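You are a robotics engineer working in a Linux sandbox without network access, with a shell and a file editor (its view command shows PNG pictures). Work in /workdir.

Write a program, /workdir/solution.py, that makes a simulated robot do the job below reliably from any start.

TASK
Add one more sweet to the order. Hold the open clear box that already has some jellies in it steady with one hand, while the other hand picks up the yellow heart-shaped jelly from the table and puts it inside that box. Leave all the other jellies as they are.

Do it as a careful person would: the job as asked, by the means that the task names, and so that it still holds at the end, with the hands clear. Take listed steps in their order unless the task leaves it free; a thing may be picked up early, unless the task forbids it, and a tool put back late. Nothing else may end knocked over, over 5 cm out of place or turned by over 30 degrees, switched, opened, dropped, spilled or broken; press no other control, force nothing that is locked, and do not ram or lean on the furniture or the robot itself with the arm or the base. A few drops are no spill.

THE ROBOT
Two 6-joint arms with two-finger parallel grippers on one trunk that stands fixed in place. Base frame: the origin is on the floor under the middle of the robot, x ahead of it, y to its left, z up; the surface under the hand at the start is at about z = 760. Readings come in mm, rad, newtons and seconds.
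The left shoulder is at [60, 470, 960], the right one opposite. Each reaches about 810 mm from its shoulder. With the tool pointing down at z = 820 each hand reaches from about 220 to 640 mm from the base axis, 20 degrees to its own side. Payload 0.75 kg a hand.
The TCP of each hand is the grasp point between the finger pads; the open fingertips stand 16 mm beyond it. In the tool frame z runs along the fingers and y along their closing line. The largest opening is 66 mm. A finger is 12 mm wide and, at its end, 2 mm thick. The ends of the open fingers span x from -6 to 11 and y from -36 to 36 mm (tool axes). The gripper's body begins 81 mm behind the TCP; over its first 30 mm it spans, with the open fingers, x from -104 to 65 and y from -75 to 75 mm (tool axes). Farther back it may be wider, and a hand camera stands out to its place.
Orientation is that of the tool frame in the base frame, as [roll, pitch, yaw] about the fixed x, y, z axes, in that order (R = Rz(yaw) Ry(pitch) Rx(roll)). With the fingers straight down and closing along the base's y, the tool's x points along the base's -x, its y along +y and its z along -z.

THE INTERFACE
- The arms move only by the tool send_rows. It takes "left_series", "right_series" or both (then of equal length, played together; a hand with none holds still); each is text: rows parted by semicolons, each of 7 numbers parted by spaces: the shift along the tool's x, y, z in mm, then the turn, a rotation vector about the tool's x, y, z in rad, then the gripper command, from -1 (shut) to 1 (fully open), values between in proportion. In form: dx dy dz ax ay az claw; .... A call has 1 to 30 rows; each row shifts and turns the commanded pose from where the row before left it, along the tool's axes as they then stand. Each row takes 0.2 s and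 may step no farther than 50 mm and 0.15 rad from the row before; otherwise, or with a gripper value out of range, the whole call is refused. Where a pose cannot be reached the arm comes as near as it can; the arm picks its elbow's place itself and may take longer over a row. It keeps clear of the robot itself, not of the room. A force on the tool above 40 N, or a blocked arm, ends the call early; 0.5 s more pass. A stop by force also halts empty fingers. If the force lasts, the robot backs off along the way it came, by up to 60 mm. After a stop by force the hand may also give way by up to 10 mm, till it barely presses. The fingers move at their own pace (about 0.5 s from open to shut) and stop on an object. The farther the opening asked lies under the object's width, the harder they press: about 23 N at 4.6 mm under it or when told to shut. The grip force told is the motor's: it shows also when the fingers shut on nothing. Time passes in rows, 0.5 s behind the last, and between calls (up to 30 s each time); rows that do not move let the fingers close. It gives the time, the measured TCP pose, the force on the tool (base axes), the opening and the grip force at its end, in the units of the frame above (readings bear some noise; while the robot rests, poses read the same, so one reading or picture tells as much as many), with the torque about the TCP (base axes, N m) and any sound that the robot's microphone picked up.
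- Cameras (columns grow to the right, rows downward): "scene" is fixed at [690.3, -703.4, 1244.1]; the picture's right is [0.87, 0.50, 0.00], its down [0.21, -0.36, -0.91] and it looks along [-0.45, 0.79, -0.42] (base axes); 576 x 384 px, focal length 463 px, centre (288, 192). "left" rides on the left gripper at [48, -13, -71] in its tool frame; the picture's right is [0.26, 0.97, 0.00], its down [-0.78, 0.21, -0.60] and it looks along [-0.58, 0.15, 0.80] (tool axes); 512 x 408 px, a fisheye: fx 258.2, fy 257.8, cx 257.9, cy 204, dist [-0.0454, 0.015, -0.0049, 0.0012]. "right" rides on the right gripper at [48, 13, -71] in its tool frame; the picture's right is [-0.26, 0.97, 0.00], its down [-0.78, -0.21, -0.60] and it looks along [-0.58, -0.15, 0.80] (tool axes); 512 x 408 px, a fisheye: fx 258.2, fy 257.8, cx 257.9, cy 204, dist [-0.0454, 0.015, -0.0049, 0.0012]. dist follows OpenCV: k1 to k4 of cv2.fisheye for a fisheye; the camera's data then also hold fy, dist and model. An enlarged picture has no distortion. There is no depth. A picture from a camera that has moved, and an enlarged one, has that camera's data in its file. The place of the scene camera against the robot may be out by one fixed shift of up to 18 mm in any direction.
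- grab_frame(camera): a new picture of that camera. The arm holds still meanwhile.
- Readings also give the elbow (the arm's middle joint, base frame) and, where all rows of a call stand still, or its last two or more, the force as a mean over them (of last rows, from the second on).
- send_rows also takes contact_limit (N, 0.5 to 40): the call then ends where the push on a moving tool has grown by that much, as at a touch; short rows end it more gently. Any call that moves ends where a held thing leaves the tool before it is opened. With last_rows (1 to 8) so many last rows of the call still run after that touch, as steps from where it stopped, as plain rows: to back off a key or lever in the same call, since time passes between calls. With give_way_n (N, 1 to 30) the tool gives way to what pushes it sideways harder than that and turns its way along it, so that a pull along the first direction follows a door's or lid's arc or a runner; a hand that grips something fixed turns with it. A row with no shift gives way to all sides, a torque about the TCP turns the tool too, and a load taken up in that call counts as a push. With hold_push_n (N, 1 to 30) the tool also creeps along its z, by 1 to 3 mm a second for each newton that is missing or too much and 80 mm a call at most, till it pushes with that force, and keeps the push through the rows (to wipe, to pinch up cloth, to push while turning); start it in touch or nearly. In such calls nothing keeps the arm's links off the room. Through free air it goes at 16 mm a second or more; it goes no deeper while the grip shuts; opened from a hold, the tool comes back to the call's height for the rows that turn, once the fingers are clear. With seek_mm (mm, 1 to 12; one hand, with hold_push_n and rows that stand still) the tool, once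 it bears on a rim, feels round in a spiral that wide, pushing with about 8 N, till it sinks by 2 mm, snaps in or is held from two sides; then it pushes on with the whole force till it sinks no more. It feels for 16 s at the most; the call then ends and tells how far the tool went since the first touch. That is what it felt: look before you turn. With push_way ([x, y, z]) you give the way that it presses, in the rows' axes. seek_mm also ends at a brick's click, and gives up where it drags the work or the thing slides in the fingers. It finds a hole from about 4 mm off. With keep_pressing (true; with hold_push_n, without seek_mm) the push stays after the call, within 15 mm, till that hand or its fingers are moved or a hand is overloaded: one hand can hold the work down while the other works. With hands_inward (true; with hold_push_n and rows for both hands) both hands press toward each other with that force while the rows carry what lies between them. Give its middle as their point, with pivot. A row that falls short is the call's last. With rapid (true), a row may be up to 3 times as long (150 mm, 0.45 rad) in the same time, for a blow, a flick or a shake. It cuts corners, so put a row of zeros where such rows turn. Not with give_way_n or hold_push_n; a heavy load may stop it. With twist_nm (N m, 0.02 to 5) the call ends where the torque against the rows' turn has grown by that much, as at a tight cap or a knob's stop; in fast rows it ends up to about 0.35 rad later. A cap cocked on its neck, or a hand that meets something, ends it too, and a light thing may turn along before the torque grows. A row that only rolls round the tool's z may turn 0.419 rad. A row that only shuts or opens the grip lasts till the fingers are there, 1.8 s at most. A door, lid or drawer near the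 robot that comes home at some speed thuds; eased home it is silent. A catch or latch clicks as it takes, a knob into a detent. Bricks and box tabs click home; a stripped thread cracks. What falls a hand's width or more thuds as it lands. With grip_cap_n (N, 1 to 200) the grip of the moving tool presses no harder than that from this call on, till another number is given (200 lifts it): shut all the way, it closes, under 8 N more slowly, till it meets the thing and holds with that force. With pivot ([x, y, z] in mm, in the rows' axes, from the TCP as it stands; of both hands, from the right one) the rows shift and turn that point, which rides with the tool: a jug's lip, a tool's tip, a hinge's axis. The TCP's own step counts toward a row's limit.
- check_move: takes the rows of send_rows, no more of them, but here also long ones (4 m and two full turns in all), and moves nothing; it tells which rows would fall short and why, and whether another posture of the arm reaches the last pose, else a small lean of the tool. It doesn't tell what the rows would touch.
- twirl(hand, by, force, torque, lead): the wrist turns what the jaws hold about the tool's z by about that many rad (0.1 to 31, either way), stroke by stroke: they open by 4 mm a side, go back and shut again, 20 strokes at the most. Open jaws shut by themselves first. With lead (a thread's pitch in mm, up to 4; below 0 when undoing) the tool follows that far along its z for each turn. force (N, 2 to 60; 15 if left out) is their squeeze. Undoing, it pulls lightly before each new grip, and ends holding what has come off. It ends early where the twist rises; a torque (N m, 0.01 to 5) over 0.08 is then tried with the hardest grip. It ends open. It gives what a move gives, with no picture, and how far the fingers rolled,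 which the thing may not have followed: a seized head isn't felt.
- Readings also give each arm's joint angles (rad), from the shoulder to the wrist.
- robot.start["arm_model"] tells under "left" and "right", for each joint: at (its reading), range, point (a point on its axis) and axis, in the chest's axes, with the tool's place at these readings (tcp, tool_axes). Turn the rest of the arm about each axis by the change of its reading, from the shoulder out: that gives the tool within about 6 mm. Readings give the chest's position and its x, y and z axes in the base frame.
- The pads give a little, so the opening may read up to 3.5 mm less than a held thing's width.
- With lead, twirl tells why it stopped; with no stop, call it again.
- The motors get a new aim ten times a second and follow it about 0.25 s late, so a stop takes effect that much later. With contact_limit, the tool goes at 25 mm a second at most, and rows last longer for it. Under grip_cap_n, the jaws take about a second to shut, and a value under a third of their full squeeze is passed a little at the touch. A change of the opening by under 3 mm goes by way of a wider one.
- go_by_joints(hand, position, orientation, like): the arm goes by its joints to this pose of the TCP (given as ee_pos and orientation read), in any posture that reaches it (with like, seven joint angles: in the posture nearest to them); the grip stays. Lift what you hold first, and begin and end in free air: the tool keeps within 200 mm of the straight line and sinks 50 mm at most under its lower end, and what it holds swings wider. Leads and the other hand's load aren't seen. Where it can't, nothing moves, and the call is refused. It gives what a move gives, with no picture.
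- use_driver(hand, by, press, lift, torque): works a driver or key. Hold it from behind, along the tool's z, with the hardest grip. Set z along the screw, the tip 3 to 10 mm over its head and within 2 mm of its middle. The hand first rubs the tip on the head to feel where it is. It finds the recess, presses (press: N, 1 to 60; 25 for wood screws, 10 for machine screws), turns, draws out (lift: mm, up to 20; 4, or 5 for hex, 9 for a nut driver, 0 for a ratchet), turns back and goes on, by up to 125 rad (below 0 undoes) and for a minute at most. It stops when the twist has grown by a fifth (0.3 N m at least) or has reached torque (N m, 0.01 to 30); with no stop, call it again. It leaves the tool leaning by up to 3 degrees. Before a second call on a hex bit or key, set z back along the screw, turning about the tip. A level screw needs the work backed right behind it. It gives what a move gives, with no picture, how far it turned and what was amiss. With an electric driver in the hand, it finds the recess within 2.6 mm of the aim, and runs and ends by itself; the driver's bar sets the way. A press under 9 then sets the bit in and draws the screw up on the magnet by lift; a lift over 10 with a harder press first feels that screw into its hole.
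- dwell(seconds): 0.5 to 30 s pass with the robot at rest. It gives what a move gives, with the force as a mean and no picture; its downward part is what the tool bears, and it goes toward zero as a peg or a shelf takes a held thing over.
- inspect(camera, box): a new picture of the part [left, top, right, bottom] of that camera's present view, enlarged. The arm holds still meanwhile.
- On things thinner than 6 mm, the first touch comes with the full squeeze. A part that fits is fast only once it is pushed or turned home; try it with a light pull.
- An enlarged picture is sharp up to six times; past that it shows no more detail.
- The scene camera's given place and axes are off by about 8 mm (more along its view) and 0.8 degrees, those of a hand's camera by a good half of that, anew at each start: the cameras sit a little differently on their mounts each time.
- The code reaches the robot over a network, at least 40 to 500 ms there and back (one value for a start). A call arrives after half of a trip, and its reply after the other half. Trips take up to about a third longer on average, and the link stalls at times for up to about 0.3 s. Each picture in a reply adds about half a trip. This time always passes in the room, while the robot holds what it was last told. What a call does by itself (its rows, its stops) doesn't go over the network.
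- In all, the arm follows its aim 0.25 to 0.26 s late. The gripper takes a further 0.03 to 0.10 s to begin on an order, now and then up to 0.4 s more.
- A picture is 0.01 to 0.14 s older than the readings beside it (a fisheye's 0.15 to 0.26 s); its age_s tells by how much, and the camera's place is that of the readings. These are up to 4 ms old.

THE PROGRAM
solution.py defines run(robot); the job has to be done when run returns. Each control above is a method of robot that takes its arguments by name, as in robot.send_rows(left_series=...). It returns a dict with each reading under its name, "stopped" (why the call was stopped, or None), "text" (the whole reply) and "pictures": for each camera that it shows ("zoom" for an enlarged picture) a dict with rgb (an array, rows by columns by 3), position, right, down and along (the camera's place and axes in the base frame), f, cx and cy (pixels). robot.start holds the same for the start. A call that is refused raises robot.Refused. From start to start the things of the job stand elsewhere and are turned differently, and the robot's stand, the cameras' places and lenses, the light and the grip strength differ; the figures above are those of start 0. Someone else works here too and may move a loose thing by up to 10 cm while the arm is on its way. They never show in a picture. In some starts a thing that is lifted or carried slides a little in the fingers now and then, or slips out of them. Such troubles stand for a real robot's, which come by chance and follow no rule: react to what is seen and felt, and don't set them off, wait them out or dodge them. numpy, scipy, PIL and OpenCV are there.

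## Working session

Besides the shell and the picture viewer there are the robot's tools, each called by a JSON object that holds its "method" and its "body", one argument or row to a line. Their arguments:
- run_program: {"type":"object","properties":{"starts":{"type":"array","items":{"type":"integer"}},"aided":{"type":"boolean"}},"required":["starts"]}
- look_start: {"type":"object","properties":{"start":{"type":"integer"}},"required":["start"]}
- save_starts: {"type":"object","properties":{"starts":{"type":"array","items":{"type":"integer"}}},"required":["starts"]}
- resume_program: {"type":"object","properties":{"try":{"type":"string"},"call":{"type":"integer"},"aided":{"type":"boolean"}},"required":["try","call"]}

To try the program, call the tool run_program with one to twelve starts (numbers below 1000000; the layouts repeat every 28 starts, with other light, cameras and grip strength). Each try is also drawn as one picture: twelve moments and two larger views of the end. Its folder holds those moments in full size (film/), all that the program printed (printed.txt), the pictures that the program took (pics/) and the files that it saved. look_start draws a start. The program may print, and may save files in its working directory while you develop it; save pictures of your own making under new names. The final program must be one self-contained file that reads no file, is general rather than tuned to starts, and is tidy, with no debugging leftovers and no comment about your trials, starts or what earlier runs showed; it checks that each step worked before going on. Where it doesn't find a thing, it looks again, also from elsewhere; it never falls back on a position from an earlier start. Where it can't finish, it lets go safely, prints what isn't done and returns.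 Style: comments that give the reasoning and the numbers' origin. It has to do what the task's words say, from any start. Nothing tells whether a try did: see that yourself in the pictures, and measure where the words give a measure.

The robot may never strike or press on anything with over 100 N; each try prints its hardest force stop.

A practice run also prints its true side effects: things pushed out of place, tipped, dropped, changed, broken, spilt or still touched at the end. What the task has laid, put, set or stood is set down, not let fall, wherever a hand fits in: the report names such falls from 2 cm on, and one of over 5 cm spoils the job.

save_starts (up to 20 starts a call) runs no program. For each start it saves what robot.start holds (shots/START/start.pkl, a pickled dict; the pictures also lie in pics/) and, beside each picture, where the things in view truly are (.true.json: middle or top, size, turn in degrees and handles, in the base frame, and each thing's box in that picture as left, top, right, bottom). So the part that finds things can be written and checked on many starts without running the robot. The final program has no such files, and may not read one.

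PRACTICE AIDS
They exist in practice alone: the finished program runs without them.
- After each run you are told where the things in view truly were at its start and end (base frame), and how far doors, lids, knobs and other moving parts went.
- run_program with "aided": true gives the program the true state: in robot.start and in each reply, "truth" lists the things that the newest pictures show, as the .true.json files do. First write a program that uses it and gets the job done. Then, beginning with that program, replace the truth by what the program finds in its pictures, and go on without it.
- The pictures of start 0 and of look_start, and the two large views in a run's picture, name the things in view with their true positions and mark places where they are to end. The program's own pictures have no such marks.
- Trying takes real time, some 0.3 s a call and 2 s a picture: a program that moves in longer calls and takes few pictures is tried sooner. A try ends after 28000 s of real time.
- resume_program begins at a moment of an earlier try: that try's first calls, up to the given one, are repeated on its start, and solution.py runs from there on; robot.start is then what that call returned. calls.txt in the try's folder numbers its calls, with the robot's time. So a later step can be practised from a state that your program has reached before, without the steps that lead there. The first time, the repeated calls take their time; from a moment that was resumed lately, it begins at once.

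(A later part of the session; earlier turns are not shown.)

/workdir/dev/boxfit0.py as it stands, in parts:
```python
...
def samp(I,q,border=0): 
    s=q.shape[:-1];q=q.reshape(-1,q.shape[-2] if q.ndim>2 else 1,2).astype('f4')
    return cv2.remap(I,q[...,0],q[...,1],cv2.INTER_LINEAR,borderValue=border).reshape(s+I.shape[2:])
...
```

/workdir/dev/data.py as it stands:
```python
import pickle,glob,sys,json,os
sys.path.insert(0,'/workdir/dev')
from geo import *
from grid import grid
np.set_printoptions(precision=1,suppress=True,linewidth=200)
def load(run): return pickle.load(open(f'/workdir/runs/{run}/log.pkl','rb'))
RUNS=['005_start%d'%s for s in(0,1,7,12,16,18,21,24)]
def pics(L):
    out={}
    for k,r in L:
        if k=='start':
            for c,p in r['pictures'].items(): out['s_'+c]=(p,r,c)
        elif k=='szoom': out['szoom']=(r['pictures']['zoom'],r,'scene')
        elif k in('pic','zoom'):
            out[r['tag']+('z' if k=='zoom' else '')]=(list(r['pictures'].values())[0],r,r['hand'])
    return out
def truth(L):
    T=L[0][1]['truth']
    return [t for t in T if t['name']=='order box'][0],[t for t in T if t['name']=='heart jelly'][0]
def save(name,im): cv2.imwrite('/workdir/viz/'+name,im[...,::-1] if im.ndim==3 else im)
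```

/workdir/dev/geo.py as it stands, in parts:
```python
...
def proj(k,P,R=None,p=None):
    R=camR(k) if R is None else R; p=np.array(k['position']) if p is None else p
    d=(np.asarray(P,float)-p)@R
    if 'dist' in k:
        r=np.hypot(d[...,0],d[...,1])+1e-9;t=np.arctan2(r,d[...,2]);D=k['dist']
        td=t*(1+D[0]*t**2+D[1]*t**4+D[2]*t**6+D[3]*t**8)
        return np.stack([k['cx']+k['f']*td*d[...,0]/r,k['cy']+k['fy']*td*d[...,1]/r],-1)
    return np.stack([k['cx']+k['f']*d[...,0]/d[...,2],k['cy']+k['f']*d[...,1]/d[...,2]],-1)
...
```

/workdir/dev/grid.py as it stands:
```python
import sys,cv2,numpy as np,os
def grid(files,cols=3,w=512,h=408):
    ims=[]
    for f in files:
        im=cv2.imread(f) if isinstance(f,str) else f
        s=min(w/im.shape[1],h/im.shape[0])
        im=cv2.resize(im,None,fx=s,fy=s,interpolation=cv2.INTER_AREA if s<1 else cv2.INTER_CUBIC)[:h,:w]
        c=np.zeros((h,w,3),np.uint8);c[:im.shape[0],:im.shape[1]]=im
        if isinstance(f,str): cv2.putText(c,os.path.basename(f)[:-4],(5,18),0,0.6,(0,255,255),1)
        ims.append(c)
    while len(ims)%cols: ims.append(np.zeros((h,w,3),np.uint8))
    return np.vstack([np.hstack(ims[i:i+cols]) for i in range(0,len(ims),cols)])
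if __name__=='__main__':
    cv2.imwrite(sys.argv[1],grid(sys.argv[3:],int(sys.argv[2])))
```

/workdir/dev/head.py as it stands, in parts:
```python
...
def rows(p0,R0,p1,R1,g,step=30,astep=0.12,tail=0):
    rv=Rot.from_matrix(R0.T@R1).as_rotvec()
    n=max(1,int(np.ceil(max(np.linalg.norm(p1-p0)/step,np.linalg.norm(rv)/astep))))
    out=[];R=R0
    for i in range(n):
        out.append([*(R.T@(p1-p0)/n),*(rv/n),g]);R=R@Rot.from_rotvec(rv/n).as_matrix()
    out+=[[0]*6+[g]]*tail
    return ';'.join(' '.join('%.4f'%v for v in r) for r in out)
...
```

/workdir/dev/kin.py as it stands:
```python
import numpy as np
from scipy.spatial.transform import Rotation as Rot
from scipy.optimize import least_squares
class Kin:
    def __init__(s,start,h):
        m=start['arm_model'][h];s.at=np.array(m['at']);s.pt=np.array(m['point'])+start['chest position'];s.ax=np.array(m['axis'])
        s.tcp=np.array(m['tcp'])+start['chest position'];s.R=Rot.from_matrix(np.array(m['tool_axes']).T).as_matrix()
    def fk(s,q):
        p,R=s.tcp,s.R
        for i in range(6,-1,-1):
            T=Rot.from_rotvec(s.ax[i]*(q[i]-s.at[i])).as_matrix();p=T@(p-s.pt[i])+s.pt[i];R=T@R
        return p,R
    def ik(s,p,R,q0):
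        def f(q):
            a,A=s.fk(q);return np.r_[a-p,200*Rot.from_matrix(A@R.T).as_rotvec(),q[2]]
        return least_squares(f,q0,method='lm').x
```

View /workdir/viz/a.png

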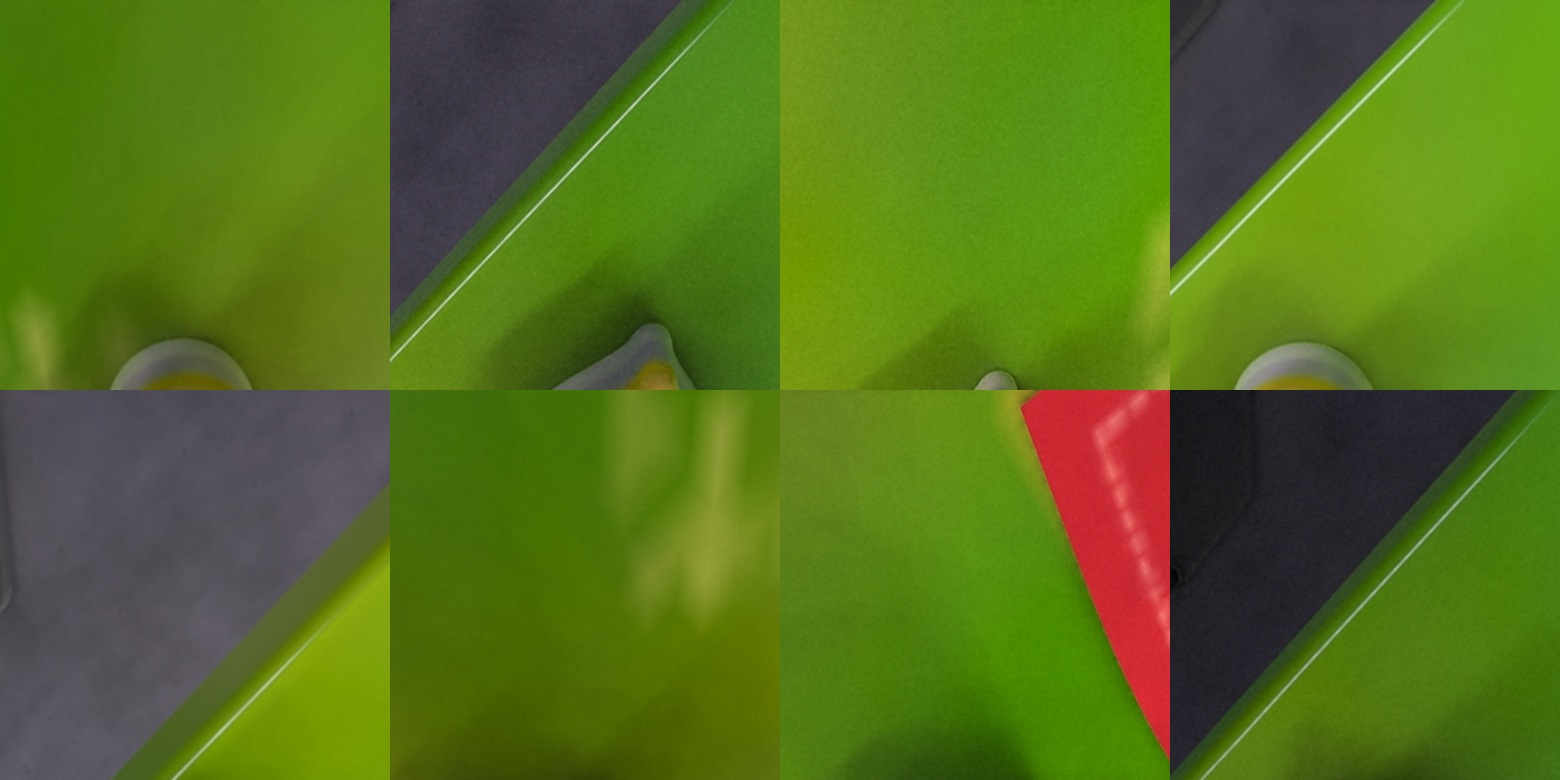

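```bash
cd /workdir && cat > dev/heart1.py <<'E'
import sys;sys.path.insert(0,'/workdir/dev')
from boxfit0 import *
from scipy.interpolate import CubicSpline
AN=np.array([0,7,15,30,50,70,90,110,130,150,165,180.])
A=np.radians(np.arange(2,360,4.))
def ol(k,x,sh,H):
    sp=CubicSpline(AN,sh[:len(AN)],bc_type='clamped')
    def pt(a,s,z):
        r=sp(abs((np.degrees(a)+180)%360-180))*s;return np.c_[r*np.cos(a+x[3]),r*np.sin(a+x[3]),np.full(len(a),z)]@Rot.from_rotvec([x[4],x[5],0]).as_matrix().T+H+x[:3]
    q1=proj(k,pt(A,1,1));q2=proj(k,pt(A,sh[-1],sh[-2]));t=proj(k,pt(A+.01,1,1))-proj(k,pt(A-.01,1,1))
    n=-np.c_[t[:,1],-t[:,0]];n/=np.linalg.norm(n,axis=1)[:,None]
    return np.where((((q2-q1)*n).sum(1)>0)[:,None],q2,q1),n
sh=np.array([21,20,18,17,17,19,21,22,22,20,18,16,15,.94])
D=[]
for run in RUNS:
    L=load(run);P=pics(L);b,h=truth(L);H=np.array([*h['centre'][:2],760.]);c=np.array(h['corners'])-h['centre'];tip=c[c[:,2]>-5][0]
    for tag in('h835z','h835','h890b','h890'):
        k=P[tag][0];rgb=cv2.GaussianBlur(k['rgb'].astype('f4'),(0,0),.8);I=np.log((rgb[...,0]+.4*rgb[...,2]+10)/(rgb[...,1]+10))
        g=np.arange(-40,40,1.);G=np.stack([*np.meshgrid(g,g,indexing='ij'),np.full((len(g),)*2,12)],-1)
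        pa=samp(I,proj(k,G+H));sc=cv2.GaussianBlur(pa,(0,0),10)-cv2.GaussianBlur(pa,(0,0),16);i=np.unravel_index(sc[15:-15,15:-15].argmax(),(50,50))
        D.append([run,tag,k,I,H,np.array([g[i[0]+15],g[i[1]+15],3,np.arctan2(tip[1],tip[0]),0,0])])
for it in range(3):
    O=[]
    for d in D:
        run,tag,k,I,H,x=d;ppm=k['f']/np.linalg.norm(k['position']-H)
        for w in((5,3,2,1.5) if it==0 else (1.5,1)):
            q,n=ol(k,x,sh,H);ss=np.arange(-w*ppm-1,w*ppm+1.1,.25)
            pr=samp(I,q[:,None]+ss[:,None]*n[:,None]);gr=(pr[:,:-8]-pr[:,8:]);e=q+ss[4:-4][gr.argmax(1)][:,None]*n
            f=lambda y:np.r_[((ol(k,y,sh,H)[0]-e)*n).sum(1)/ppm,y[4:]*8]
            x=least_squares(f,x,loss='soft_l1',f_scale=w/6).x
        d[5]=x;O.append((k,H,e,n,ppm))
    from scipy.sparse import lil_matrix
    m=len(sh)
    def f(y):
        sp=CubicSpline(AN,y[:len(AN)],bc_type='clamped')
        return np.concatenate([np.r_[((ol(k,y[m+6*i:m+6+6*i],y[:m],H)[0]-e)*n).sum(1)/ppm*(1 if ppm>4 else .3),y[m+6*i+4:m+6*i+6]*8*(1 if ppm>4 else .3)] for i,(k,H,e,n,ppm) in enumerate(O)]+[[(sp(104)*2+sp(157.5)-21.8*2-19.3)*100]])
    y=np.r_[sh,np.concatenate([d[5] for d in D])];S=lil_matrix((92*len(O)+1,len(y)));S[:,:m]=1
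    for i in range(len(O)):S[92*i:92*i+92,m+6*i:m+6*i+6]=1
    r=least_squares(f,y,loss='soft_l1',f_scale=.2,jac_sparsity=S,x_scale='jac',max_nfev=60);sh=r.x[:m]
    for i,d in enumerate(D):d[5]=r.x[m+6*i:m+6*i+6]
    print(sh,sh[-1],np.median(abs(r.fun)))
ims=[]
for run,tag,k,I,H,x in D:
    print(run[9:],tag,x[:3],np.degrees(x[3:]),end=' | ' if tag!='h890' else '\n')
    if tag=='h835z':
        im=k['rgb'].copy();Q=ol(k,x,sh,H)[0]
        for q in Q:cv2.circle(im,tuple((q*8).astype(int)),4,(255,0,0),-1,cv2.LINE_AA,3)
        c=Q.mean(0).astype(int);ims.append(im[c[1]-150:c[1]+150,c[0]-150:c[0]+150])
save('a.png',grid(ims[:4],4,300,300))
E
time python3 dev/heart1.py
```

```text
[22.5 21.  18.6 17.  17.  18.4 20.8 22.4 22.  20.  17.4 15.3 17.   0.9] 0.9396918448871896 0.05906771462014025
[22.8 21.3 18.9 17.  16.9 18.4 20.8 22.4 22.  19.9 17.3 15.2 18.   0.9] 0.9396865909002048 0.0520299941392202
[22.7 21.3 18.9 17.  16.8 18.4 20.8 22.4 22.  19.9 17.2 15.2 18.   0.9] 0.937466361005036 0.05217162894296657
0 h835z [-4.7  4.7  6.5] [15.1 -0.5  2.9] | 0 h835 [-5.6  5.   7.1] [14.8  0.3  3.7] | 0 h890b [-8.9  2.2  9.7] [14.4 -2.4  1.8] | 0 h890 [-10.1   0.3   9.8] [14.3 -2.1  0.1]
1 h835z [-1.2  6.6  3.1] [121.9 -55.    8.4] | 1 h835 [-2.4  6.9  5. ] [121.3 -55.1  10.8] | 1 h890b [-2.9 16.6  0.5] [127.4   0.2   1. ] | 1 h890 [-4.9 12.6 -1. ] [126.9   2.3   1.6]
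7 h835z [ 3.5  2.1 -0.8] [127.4   0.9   1. ] | 7 h835 [ 2.2  2.3 -4.3] [128.9   0.7  -1.2] | 7 h890b [2.3 5.4 6.5] [128.8  -1.2  -3.5] | 7 h890 [3.3 4.6 3.1] [128.2   1.5  -0.4]
12 h835z [-9.8 -2.2  5.5] [13.9  0.5  0.5] | 12 h835 [-10.5  -1.7   6.4] [14.9  4.4  0.2] | 12 h890b [-10.7  -1.1   5.7] [14.9  7.4  0.7] | 12 h890 [-5.8 -9.7  7.3] [13.1 -0.4 -0.2]
16 h835z [ 3.6 -9.5  6.8] [-16.8 -30.3 -25.2] | 16 h835 [ 2.3 -9.   6.5] [-17.1 -31.2 -24. ] | 16 h890b [ 1.6 -7.   1.3] [-12.1  12.2  -9.7] | 16 h890 [ 6.  -3.   5.9] [-17.4   3.2 -30. ]
18 h835z [  0.7 -11.    3. ] [ 87.1 -39.1 -33.5] | 18 h835 [-2.  -8.5  6.7] [ 86.8 -30.  -24. ] | 18 h890b [-6.3 -6.6  3.2] [85.3 -2.6  1.4] | 18 h890 [-4.1 -8.   4.8] [84.9 -1.   0.6]
21 h835z [ 1.9 -0.4 -1.5] [92.4  3.3 -3.8] | 21 h835 [ 1.1 -0.  -0.1] [92.2  3.2 -3.9] | 21 h890b [8.  5.1 1.3] [94.   4.3 -4.6] | 21 h890 [8.8 0.9 0.7] [94.1  4.3 -4.4]
24 h835z [ 7.3  3.2 -5.1] [163.7   2.5  -1.2] | 24 h835 [ 6.3  3.3 -4.3] [163.2   1.9   0.2] | 24 h890b [ 7.6  6.6 -2.5] [163.5   0.7  -1.2] | 24 h890 [ 9.5 10.  -3.2] [163.3   1.7  -0.9]
real	0m36.217s
user	0m36.271s
sys	0m0.120s
```

View /workdir/viz/a.png

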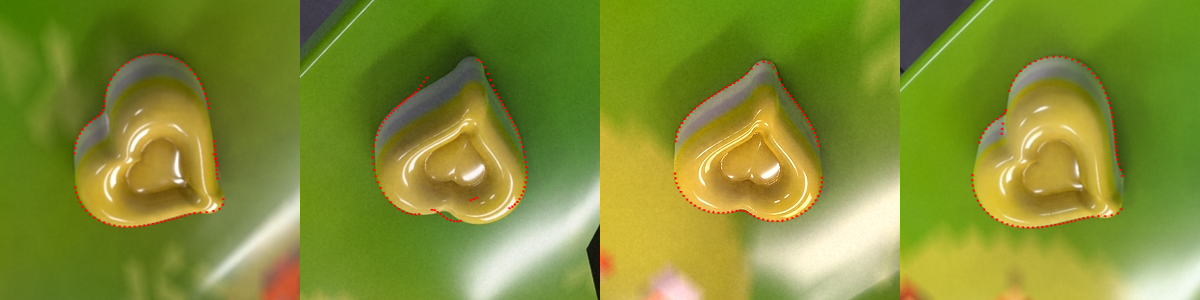

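```bash
cd /workdir && cat > dev/lag2.py <<'E'
import sys;sys.path.insert(0,'dev')
from data import *;from kin import *
import PIL
np.set_printoptions(precision=2)
W=290;img=np.full((2*W,6*W,3),255,np.uint8)
cols=[(255,0,0),(0,160,0),(0,0,255),(200,150,0),(0,170,170),(200,0,200),(0,0,0),(130,130,130)]
for ci,run in enumerate(RUNS):
    L=load(run);st=L[0][1];h='left';K=Kin(st,h);prev=np.array(st[h+'_joint angles']);D=[]
    for k,r in L:
        if k=='mv' and r['hand']==h:
            q=np.array(r[h+'_joint angles']);qc=K.ik(r['cp'],r['cR'],q)
            p,R=K.fk(q);Jm=np.array([np.r_[(K.fk(q+1e-4*e)[0]-p)/1000,Rot.from_matrix(K.fk(q+1e-4*e)[1]@R.T).as_rotvec()]/1e-4 for e in np.eye(7)])
            tau=Jm@np.r_[r[h+'_contact_force'],r[h+'_moment']]
            D.append([np.degrees(q-prev),np.degrees(qc-q),tau,q]);prev=q
    D=np.array(D)[:,:,[0,1,3,4,5,6]];D2=D[D[:,3,2]>.9]
    f=lambda a,j,s:np.median(D2[D2[:,0,j]*s>.2,a,j])
    print(run,'lag half',np.array([(f(1,j,1)-f(1,j,-1))/2 for j in range(6)]),'mid',np.array([(f(1,j,1)+f(1,j,-1))/2 for j in range(6)]),'tau half',np.array([(f(2,j,1)-f(2,j,-1))/2 for j in range(6)]))
    for j in range(6):
        for d in D:
            if d[3,2]>.9: cv2.circle(img,(int(W*j+W/2+np.arcsinh(d[0,j]*3)*22),int(W/2-d[1,j]*60)),2,cols[ci],-1)
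            cv2.circle(img,(int(W*j+W/2+np.clip(d[2,j]*[60,25,25,200,200,2000][j],-140,140)),int(1.5*W-d[1,j]*60)),2,cols[ci],-1 if d[3,2]>.9 else 1)
for j in range(6):cv2.line(img,(W*j,0),(W*j,2*W),(0,0,0))
for y in(W//2,W,W*3//2):cv2.line(img,(0,y),(6*W,y),(180,180,180))
save('a.png',img)
E
python3 dev/lag2.py 2>/dev/null
```

```text
005_start0 lag half [  nan  1.17  0.48 -0.06  0.18  0.12] mid [  nan -0.43  0.   -0.49 -0.1   0.17] tau half [  nan -2.62 -2.84 -0.03  0.6  -0.04]
005_start1 lag half [0.21 1.09 0.24  nan 0.11  nan] mid [ 0.07 -0.27 -0.2    nan  0.02   nan] tau half [ 0.02 -2.06 -2.1    nan -0.07   nan]
005_start7 lag half [ nan 1.08 0.43 0.07 0.14 0.03] mid [  nan -0.52  0.12 -0.03 -0.32  0.13] tau half [  nan -2.55 -2.06  0.01  0.02  0.  ]
005_start12 lag half [0.19 1.14 0.42  nan 0.03 0.16] mid [ 0.19 -0.25 -0.16   nan  0.08  0.19] tau half [-0.11 -3.33 -4.17   nan  1.17 -0.04]
005_start16 lag half [ nan 0.96 0.68 0.   0.42 0.05] mid [  nan -0.05 -0.27  0.04  0.11  0.2 ] tau half [  nan -1.06 -2.17  0.14 -0.31 -0.03]
005_start18 lag half [0.19 1.31 0.1  0.17 0.04 0.09] mid [-0.02 -0.65  0.32 -0.3  -0.29  0.1 ] tau half [-0.15 -3.37 -3.11  0.07  0.34 -0.01]
005_start21 lag half [0.12 1.16 0.44  nan 0.29 0.2 ] mid [-0.11 -0.88  0.41   nan -0.21  0.21] tau half [ 1.3  -0.28 -3.92   nan  0.49 -0.04]
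005_start24 lag half [ 0.2   0.91  0.54 -0.08  0.37  0.12] mid [ 0.05 -0.3   0.05 -0.19 -0.07  0.06] tau half [-0.16 -1.8  -2.18 -0.   -0.05  0.  ]
```

View /workdir/viz/a.png

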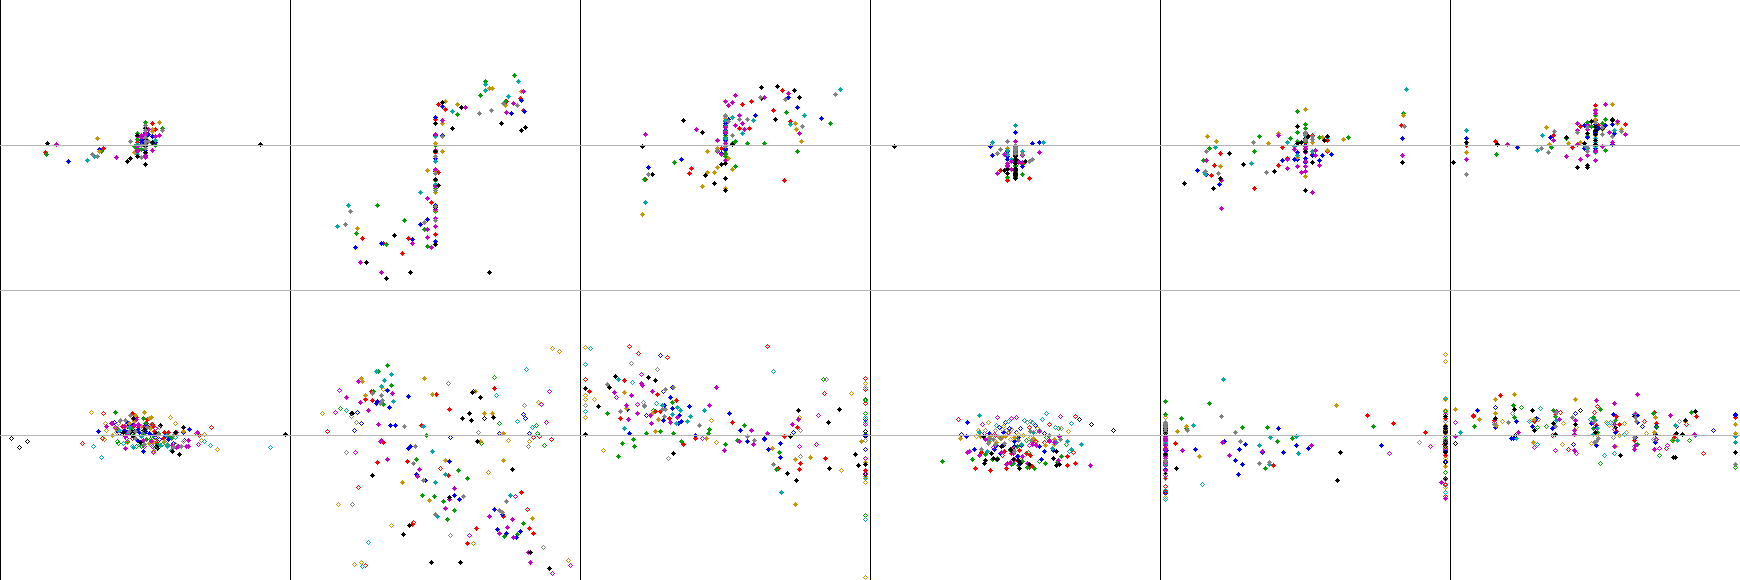

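```bash
cd /workdir && (cat dev/kin.py; cat <<'E'
def down(yaw,lean=0): return Rot.from_euler('yz',[lean,yaw]).as_matrix()@np.diag([-1.,1,-1])
DEL=np.radians([.1,.9,0,.3,0,.1,0])
class Arm(Kin):
    def __init__(s,robot,h):
        Kin.__init__(s,robot.start,h);s.robot,s.h=robot,h;s.take(robot.start);s.qc=s.q.copy();s.s=np.zeros(7);s.g=1
    def take(s,r): s.r=r;s.q=np.array(r[s.h+'_joint angles']);s.p=np.array(r[s.h+'_ee_pos'])
    def solve(s,p,R):
        def f(q):
            a,A=s.fk(q);return np.r_[a-p,200*Rot.from_matrix(A@R.T).as_rotvec(),q[2]]
        q=least_squares(f,s.at,bounds=([-9,-9,-9,.25,-9,-9,-9],9)).x;q[6]=(q[6]+np.pi)%(2*np.pi)-np.pi;return q
    def go(s,p,R,its=4):
        qt=s.solve(p,R);out=[]
        for it in range(its):
            d=qt-s.q;n=int(max(np.linalg.norm(p-s.p)/20,abs(d).sum()/.1))+1;rows=[]
            for i in range(n):
                s2=np.clip(s.s+10*d/n,-DEL,DEL);qc=s.qc+d/n+s2-s.s
                a,A=s.fk(s.qc);b,B=s.fk(qc);rows.append([*(A.T@(b-a)),*Rot.from_matrix(A.T@B).as_rotvec(),s.g]);s.qc,s.s=qc,s2
            rows+=[[0]*6+[s.g]]
            for i in range(0,len(rows),30):
                r=s.robot.send_rows(**{s.h+'_series':';'.join(' '.join('%.5f'%v for v in r) for r in rows[i:i+30])});s.take(r)
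                ex=[k for k in r if 'short' in k]
                if r['stopped'] or ex: print('  !!',r['stopped'],[r[k] for k in ex],file=F)
            out.append(str((s.p-p).round(1))+' F%d'%np.linalg.norm(r[s.h+'_contact_force']))
            if np.linalg.norm(s.p-p)<1.2:break
        print(p.round(),*out,file=F)
    def probe(s):
        a,A=s.fk(s.qc);o=[]
        for d in([300,-100,0],[0,-300,0],[100,-100,300]):
            r=s.robot.check_move(left_series=' '.join(map(str,A.T@d))+' 0 0 0 1')
            o.append((round(float(np.linalg.norm(a+d-200*A[:,2]-s.pt[1])-605.9),1),r['text'][-110:-45]))
        print(o,file=F)
F=open('out.txt','w')
def run(robot):
    L,R=Arm(robot,'left'),Arm(robot,'right')
    R.go(np.array([300,-400,1000.]),down(0))
    L.probe()
    Rt=down(np.radians(145),.25)
    for reach in(585,595,600,603):
        print('reach',reach,file=F)
        for z in(1000,960,930,920,915,912):
            wz=z+200*np.cos(.25)-960;rr=np.sqrt(reach**2-wz**2)
            L.go(np.array([60+rr*.47,470-rr*np.sqrt(1-.47**2),960+wz])+200*Rt[:,2],Rt)
    L.probe()
    F.close()
E
) > solution.py
```

```text
(no output)
```

{"method": "run_program", "body": {
  "starts": [0,18],
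  "aided": true
}}

```text
start 0: the program ran to its end; ended at 109 s after 92 calls; force stops 0; side effects: none; picture: runs/006_start0/film.png
truly, at the start (base frame, mm): order box middle [430.0, -147.0, 808.0], turned 55.0 degrees; heart jelly middle [428.0, 112.0, 769.0]; flower jelly middle [367.0, -166.0, 793.0]; swirl jelly middle [367.0, -166.0, 774.0]; shell jelly middle [451.0, -166.0, 794.0]; daisy jelly middle [435.0, -96.0, 792.0]; flower jelly middle [406.0, -136.0, 772.0]; star jelly middle [413.0, -196.0, 773.0]; heart jelly middle [435.0, -96.0, 772.0]; rose jelly middle [453.0, -167.0, 773.0]; flower jelly middle [527.0, 29.0, 794.0]; ring jelly middle [457.0, -230.0, 774.0]; dahlia jelly middle [483.0, -124.0, 773.0]; barcode sticker middle [540.0, -195.0, 806.0], turned 62.0 degrees; ring jelly middle [527.0, 28.0, 774.0]; daisy jelly middle [497.0, -198.0, 772.0]
truly, at the end (base frame, mm): order box middle [430.0, -147.0, 808.0], turned 55.0 degrees; heart jelly middle [428.0, 112.0, 769.0]; daisy jelly middle [435.0, -96.0, 792.0]; flower jelly middle [367.0, -166.0, 793.0]; heart jelly middle [435.0, -96.0, 772.0]; flower jelly middle [406.0, -136.0, 772.0]; swirl jelly middle [367.0, -166.0, 774.0]; shell jelly middle [451.0, -166.0, 794.0]; dahlia jelly middle [483.0, -124.0, 773.0]; rose jelly middle [453.0, -167.0, 773.0]; star jelly middle [413.0, -196.0, 773.0]; shell jelly middle [545.0, -25.0, 794.0]; daisy jelly middle [497.0, -198.0, 772.0]; ring jelly middle [457.0, -230.0, 774.0]; flower jelly middle [528.0, -155.0, 772.0]; flower jelly middle [527.0, 29.0, 794.0]

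start 18: the program ran to its end; ended at 135 s after 97 calls; force stops 3, the hardest at 40 N; side effects: none; picture: runs/006_start18/film.png
truly, at the start (base frame, mm): order box middle [430.0, -47.0, 808.0], turned 55.0 degrees; heart jelly middle [425.0, 149.0, 769.0]; flower jelly middle [367.0, -66.0, 793.0]; swirl jelly middle [367.0, -66.0, 774.0]; star jelly middle [413.0, -96.0, 773.0]; shell jelly middle [451.0, -66.0, 794.0]; ring jelly middle [457.0, -130.0, 774.0]; daisy jelly middle [435.0, 4.0, 792.0]; flower jelly middle [406.0, -36.0, 772.0]; rose jelly middle [453.0, -67.0, 773.0]; dessert fork middle [425.0, -255.0, 764.0], turned 76.0 degrees; flower jelly middle [527.0, 129.0, 794.0]; heart jelly middle [435.0, 4.0, 772.0]; barcode sticker middle [540.0, -95.0, 806.0], turned 62.0 degrees; daisy jelly middle [497.0, -98.0, 772.0]; ring jelly middle [527.0, 128.0, 774.0]
truly, at the end (base frame, mm): order box middle [430.0, -47.0, 808.0], turned 55.0 degrees; heart jelly middle [425.0, 149.0, 769.0]; flower jelly middle [367.0, -66.0, 793.0]; shell jelly middle [451.0, -66.0, 794.0]; swirl jelly middle [367.0, -66.0, 774.0]; star jelly middle [413.0, -96.0, 773.0]; flower jelly middle [406.0, -36.0, 772.0]; daisy jelly middle [435.0, 4.0, 792.0]; rose jelly middle [453.0, -67.0, 773.0]; ring jelly middle [457.0, -130.0, 774.0]; heart jelly middle [435.0, 4.0, 772.0]; dahlia jelly middle [483.0, -24.0, 773.0]; daisy jelly middle [497.0, -98.0, 772.0]; barcode sticker middle [540.0, -95.0, 806.0], turned 62.0 degrees; flower jelly middle [528.0, -55.0, 772.0]; dessert fork middle [425.0, -255.0, 764.0], turned 76.0 degrees
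```

```bash
cd /workdir; cat runs/006_*/out.txt | cut -c1-330
```

```text
[ 300. -400. 1000.] [-0.9 -0.5  0.9] F14 [-0.2  0.8 -1. ] F12 [-0.1  0.  -0.6] F12
[(163.5, '(row 1: the arm is stretched; short by 208.0 mm and 0.0 rad; no c'), (171.7, '(row 1: the arm is stretched; short by 205.0 mm and 0.0 rad; no c'), (228.1, 's end (1 is at the shoulder); short by 250.0 mm and 0.0 rad; no c')]
reach 585
[ 353.  -32. 1000.] [-0.3 -1.4 -5.1] F8 [-0.5  0.6 -3.9] F33 [-0.6  0.1  0.9] F19
[360. -46. 960.] [-0.7 -0.8  3.2] F6 [ 0.6 -0.3 -0.5] F7
[364. -54. 930.] [-0.1  1.3 -0.5] F11 [-0.1 -0.1 -2.4] F34 [-0.3  0.4 -5.2] F37 [-1.6 -0.1 -3.5] F8
[366. -57. 920.] [-1.1  0.6  5. ] F30 [ 0.2 -1.8  1.4] F19 [ 0.7 -0.4 -0.4] F5
[366. -58. 915.] [-1.4  0.3  0.3] F21 [-0.2 -0.  -3. ] F16 [ 0.5 -0.2  1.6] F27 [ 0.6 -0.4  1.6] F12
[367. -58. 912.] [-0.6  1.3 -2.1] F15 [ 0.6 -0.3  3.1] F33 [ 0.8  0.3 -3.4] F12 [-1.1 -0.2  0.7] F12
reach 595
[ 358.  -41. 1000.] [ 0.4 -0.3 -4.6] F11 [0.4 0.  3.7] F32 [-1.5 -1.   2. ] F11 [-0.8 -0.1  2.6] F4
[365. -55. 960.] [2.4 1.1 2.5] F5 [-0.3  1.6 -4.1] F36 [-0.5  0.  -3.1] F8 [ 0.4 -2.1 -0.2] F36
[369. -63. 930.] [-0.1  2.2 -1.2] F21 [ 1.1 -0.2  1.7] F34 [-0.6 -0.1 -5.9] F28 [-1.   1.3  0.5] F39
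[371. -66. 920.] [ 0.3 -1.8  9.9] F8 [-1.3  0.9 -3.3] F34 [ 0.6 -1.4  6.3] F21 [-0.7  0.5 -6.1] F31
[371. -67. 915.] [ 0.2  0.7 -0.6] F26
[372. -68. 912.] [ 0.6 -0.1 -0.3] F19
reach 600
[ 360.  -46. 1000.] [ 0.2 -0.8 -8.1] F9 [-0.2 -0.3  5. ] F31 [-0.4  0.6 -4.7] F39 [-0.9 -0.8  5. ] F34
[367. -60. 960.] [-0.4 -0.8  1. ] F11 [-0.6  0.7 -0.2] F2
[372. -68. 930.] [ 0.2  2.1 -3.4] F21 [ 0.9 -1.9 -3.5] F24 [-0.4  0.5 -3.4] F6 [ 0.3  0.4 10.1] F14
[373. -70. 920.] [-1.  -0.6  2.1] F4 [ 0.2 -0.5 -1.8] F35 [-0.6  0.1 -4.6] F29 [-0.1  0.4 -2.6] F15
[374. -71. 915.] [-0.1  0.9 -0.2] F25
[374. -72. 912.] [-1.5 -0.9  3.4] F27 [ 0.  -1.6  4.8] F35 [-0.9  0.5 -3.1] F13 [ 2.1 -0.6  6.4] F19
reach 603
[ 362.  -49. 1000.] [  0.1  -0.5 -10.1] F7 [-0.4 -0.   5.8] F19 [-1.7  1.3 -5. ] F36 [ 0.1 -0.7  6.7] F30
[369. -62. 960.] [ 0.4 -1.4 -0.2] F27 [-1.   1.2 -4.9] F20 [ 0.1 -0.3  3.5] F22 [-0.   0.9 -2.9] F18
[373. -71. 930.] [ 1.  -1.   6.5] F24 [-1.6  1.5 -6.2] F35 [ 0.2 -0.4 -3.8] F18 [-0.3  0.4 -5.7] F27
[375. -73. 920.] [-0.9 -1.3 -0.8] F23 [-0.7  0.7  7.4] F34 [ 1.  -1.   6.5] F24 [-0.2  1.8 -6.8] F35
[375. -74. 915.] [-1.3 -1.3  2.6] F27 [-0.1 -0.8  3.8] F29 [ -0.9   1.7 -12. ] F9 [ 0.6 -1.   8.2] F33
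[376. -75. 912.] [-0.8  1.5 -0.3] F14 [ 0.5 -1.3  3.3] F9 [-0.3 -0.8  6.4] F20 [-0.2  1.2 -7.3] F31
[(248.0, '(row 1: the arm is stretched; short by 311.0 mm and 0.0 rad; no c'), (266.2, '(row 1: the arm is stretched; short by 296.0 mm and 0.0 rad; no c'), (243.7, '(row 1: the arm is stretched; short by 326.0 mm and 0.0 rad; no c')]
[ 300. -400. 1000.] [-1.3 -0.7  0.9] F14 [ 0.5  0.5 -0.2] F9
[(158.9, '(row 1: the arm is stretched; short by 187.0 mm and 0.0 rad; no c'), (133.8, '(row 1: the arm is stretched; short by 165.0 mm and 0.0 rad; no c'), (204.5, 's end (1 is at the shoulder); short by 222.0 mm and 0.0 rad; no c')]
reach 585
[ 353.  -32. 1000.] [ 0.6 -0.6 -6. ] F34 [-0.3 -0.4 -3.3] F15 [ 0.7 -0.4 -2.3] F39 [0.2 0.2 0.9] F23
[360. -46. 960.] [-2.1 -0.6  6.2] F18 [ 0.7 -0.8  2.8] F7 [-0.4  1.5 -3.8] F20 [ 0.4 -1.6  2.8] F19
[364. -54. 930.] [-0.3 -0.4  3.7] F10 [-0.8 -0.2 -2. ] F35 [ 0.1  0.1 -0.3] F26
[366. -57. 920.] [ 0.5 -1.1  4.3] F10 [-0.6 -1.1  1.4] F3 [-0.3  1.4 -2.3] F6 [ 0.8 -0.3  0.7] F22
[366. -58. 915.] [-0.9 -0.8  2.3] F11 [-0.5 -0.3 -2.3] F36 [ 1.  -0.4 -2.5] F35 [-0.   0.8 -4.7] F35
[367. -58. 912.] [ 0.7 -0.   3.4] F11 [ 0.3 -0.   1. ] F27
reach 595
[ 358.  -41. 1000.] [ 0.9  0.4 -2.9] F11 [-0.2 -0.3  4.6] F11 [-1.5 -0.8 -1. ] F12 [ 0.  -1.3  4.5] F36
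  !! stopped in row 2 (left hand): the force on the tool passed its limit at 40 N (the readings are from after the stop); the commanded pose is now the measured one []
[365. -55. 960.] [ 0.2  2.6 -1.4] F15 [ 1.7 -2.4 -0.8] F16 [-1.3  1.8 -4.7] F2 [ 1.2 -0.9  0.6] F37
[369. -63. 930.] [-0.1  0.6 -6.5] F8 [ 0.   0.3 -5.7] F8 [ 0.2 -0.1 -3.1] F17 [-1.  -0.4 -0.3] F15
[371. -66. 920.] [-0.3 -0.2  8.1] F33 [ 0.4 -0.7  2. ] F11 [ 0.2  0.4 -2.1] F38 [ 0.  -0.1  0.7] F22
[371. -67. 915.] [-0.9 -0.8 -1.8] F12 [ 0.3 -0.8 -3.6] F19 [ 0.1 -0.6  0.8] F39
  !! stopped in row 2 (left hand): the force on the tool passed its limit at 40 N (the readings are from after the stop); the commanded pose is now the measured one []
[372. -68. 912.] [-0.8  1.4 -5. ] F14 [-1.4  0.6 -7.3] F31 [ 0.6 -1.9  5.1] F13 [-1.3  0.7 -9.8] F30
reach 600
[ 360.  -46. 1000.] [  1.6  -1.  -18.7] F9 [0.6 0.4 1.7] F10 [-0.7 -0.3  1.8] F39 [  0.3  -0.6 -10. ] F35
[367. -60. 960.] [-0.5  0.3 -3.4] F34 [ 0.4 -0.7 -5.1] F33 [ 0.7 -0.8  2.4] F38 [-0.8  1.3 -6.4] F34
  !! stopped in row 2 (left hand): the force on the tool passed its limit at 40 N (the readings are from after the stop); the commanded pose is now the measured one []
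[372. -68. 930.] [-0.7 -2.6 13. ] F18 [-0.9 -0.3 -2.6] F35 [-0.4  0.1 -2.9] F29 [ 0.2 -1.2  5.1] F22
[373. -70. 920.] [ -1.1   1.2 -12.8] F7 [ 0.2  0.1 -7.4] F12 [ 0.2 -0.2 -3.2] F28 [-0.1  0.8  1.8] F38
[374. -71. 915.] [-0.  -1.7  7.1] F34 [-0.6 -0.3  1.1] F26 [-0.4 -0.4  0.9] F5
[374. -72. 912.] [-0.5  0.9 -3.5] F35 [ 1.4  0.5 -2.9] F38 [-0.6 -0.9 -1.6] F25 [-0.8 -0.9 -1.8] F15
reach 603
[ 362.  -49. 1000.] [ -0.2  -0.  -14.1] F9 [-0.1  0.8 13.1] F15 [  0.1  -0.7 -22.7] F39 [-0.3  0.3 15.4] F30
[369. -62. 960.] [ 0.2 -0.4  1.1] F21
[373. -71. 930.] [ 0.  -0.3  2.4] F10 [0.5 0.  2.6] F17 [-1.2 -0.4 -8.5] F37 [-0.8  0.3  1.4] F9
[375. -73. 920.] [1.3 1.1 8.2] F26 [ 1.3 -1.5  0.7] F22 [-0.4  2.  -7. ] F8 [-0.2 -1.5  4.5] F10
[375. -74. 915.] [ -1.8   0.9 -10.2] F23 [ 0.9 -2.1 13.1] F17 [ 0.4  1.  -6.7] F17 [ 0.4 -1.6  3.5] F32
[376. -75. 912.] [-0.   0.7  2.2] F15 [ 0.1 -0.6  3.7] F12 [-1.8 -0.3 -7.9] F34 [ 1.1  0.2 -0. ] F23
[(236.8, '(row 1: the arm is stretched; short by 311.0 mm and 0.0 rad; no c'), (253.2, '(row 1: the arm is stretched; short by 296.0 mm and 0.0 rad; no c'), (272.0, '(row 1: the arm is stretched; short by 327.0 mm and 0.0 rad; no c')]
```

```bash
cd /workdir; ls; ls dev runs viz | head -150; cat solution.py
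```

```text
dev
pics
runs
shots
solution.py
start0
viz
dev:
boxfit0.py
boxshape.py
data.py
err.py
fing0.py
fing1.py
fing2.py
geo.py
grid.py
head.py
heart0.py
heart1.py
kin.py
lag.py
lag2.py
mont.py
obs.pkl
outline.py
plan0.py
summ.py

runs:
003_start3
004_start4
005_start0
005_start1
005_start12
005_start16
005_start18
005_start21
005_start24
005_start7
006_start0
006_start18

viz:
a.png
m0.png
m1.png
import numpy as np
from scipy.spatial.transform import Rotation as Rot
from scipy.optimize import least_squares
class Kin:
    def __init__(s,start,h):
        m=start['arm_model'][h];s.at=np.array(m['at']);s.pt=np.array(m['point'])+start['chest position'];s.ax=np.array(m['axis'])
        s.tcp=np.array(m['tcp'])+start['chest position'];s.R=Rot.from_matrix(np.array(m['tool_axes']).T).as_matrix()
    def fk(s,q):
        p,R=s.tcp,s.R
        for i in range(6,-1,-1):
            T=Rot.from_rotvec(s.ax[i]*(q[i]-s.at[i])).as_matrix();p=T@(p-s.pt[i])+s.pt[i];R=T@R
        return p,R
    def ik(s,p,R,q0):
        def f(q):
            a,A=s.fk(q);return np.r_[a-p,200*Rot.from_matrix(A@R.T).as_rotvec(),q[2]]
        return least_squares(f,q0,method='lm').x
def down(yaw,lean=0): return Rot.from_euler('yz',[lean,yaw]).as_matrix()@np.diag([-1.,1,-1])
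DEL=np.radians([.1,.9,0,.3,0,.1,0])
class Arm(Kin):
    def __init__(s,robot,h):
        Kin.__init__(s,robot.start,h);s.robot,s.h=robot,h;s.take(robot.start);s.qc=s.q.copy();s.s=np.zeros(7);s.g=1
    def take(s,r): s.r=r;s.q=np.array(r[s.h+'_joint angles']);s.p=np.array(r[s.h+'_ee_pos'])
    def solve(s,p,R):
        def f(q):
            a,A=s.fk(q);return np.r_[a-p,200*Rot.from_matrix(A@R.T).as_rotvec(),q[2]]
        q=least_squares(f,s.at,bounds=([-9,-9,-9,.25,-9,-9,-9],9)).x;q[6]=(q[6]+np.pi)%(2*np.pi)-np.pi;return q
    def go(s,p,R,its=4):
        qt=s.solve(p,R);out=[]
        for it in range(its):
            d=qt-s.q;n=int(max(np.linalg.norm(p-s.p)/20,abs(d).sum()/.1))+1;rows=[]
            for i in range(n):
                s2=np.clip(s.s+10*d/n,-DEL,DEL);qc=s.qc+d/n+s2-s.s
                a,A=s.fk(s.qc);b,B=s.fk(qc);rows.append([*(A.T@(b-a)),*Rot.from_matrix(A.T@B).as_rotvec(),s.g]);s.qc,s.s=qc,s2
            rows+=[[0]*6+[s.g]]
            for i in range(0,len(rows),30):
                r=s.robot.send_rows(**{s.h+'_series':';'.join(' '.join('%.5f'%v for v in r) for r in rows[i:i+30])});s.take(r)
                ex=[k for k in r if 'short' in k]
                if r['stopped'] or ex: print('  !!',r['stopped'],[r[k] for k in ex],file=F)
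            out.append(str((s.p-p).round(1))+' F%d'%np.linalg.norm(r[s.h+'_contact_force']))
            if np.linalg.norm(s.p-p)<1.2:break
        print(p.round(),*out,file=F)
    def probe(s):
        a,A=s.fk(s.qc);o=[]
        for d in([300,-100,0],[0,-300,0],[100,-100,300]):
            r=s.robot.check_move(left_series=' '.join(map(str,A.T@d))+' 0 0 0 1')
            o.append((round(float(np.linalg.norm(a+d-200*A[:,2]-s.pt[1])-605.9),1),r['text'][-110:-45]))
        print(o,file=F)
F=open('out.txt','w')
def run(robot):
    L,R=Arm(robot,'left'),Arm(robot,'right')
    R.go(np.array([300,-400,1000.]),down(0))
    L.probe()
    Rt=down(np.radians(145),.25)
    for reach in(585,595,600,603):
        print('reach',reach,file=F)
        for z in(1000,960,930,920,915,912):
            wz=z+200*np.cos(.25)-960;rr=np.sqrt(reach**2-wz**2)
            L.go(np.array([60+rr*.47,470-rr*np.sqrt(1-.47**2),960+wz])+200*Rt[:,2],Rt)
    L.probe()
    F.close()
```

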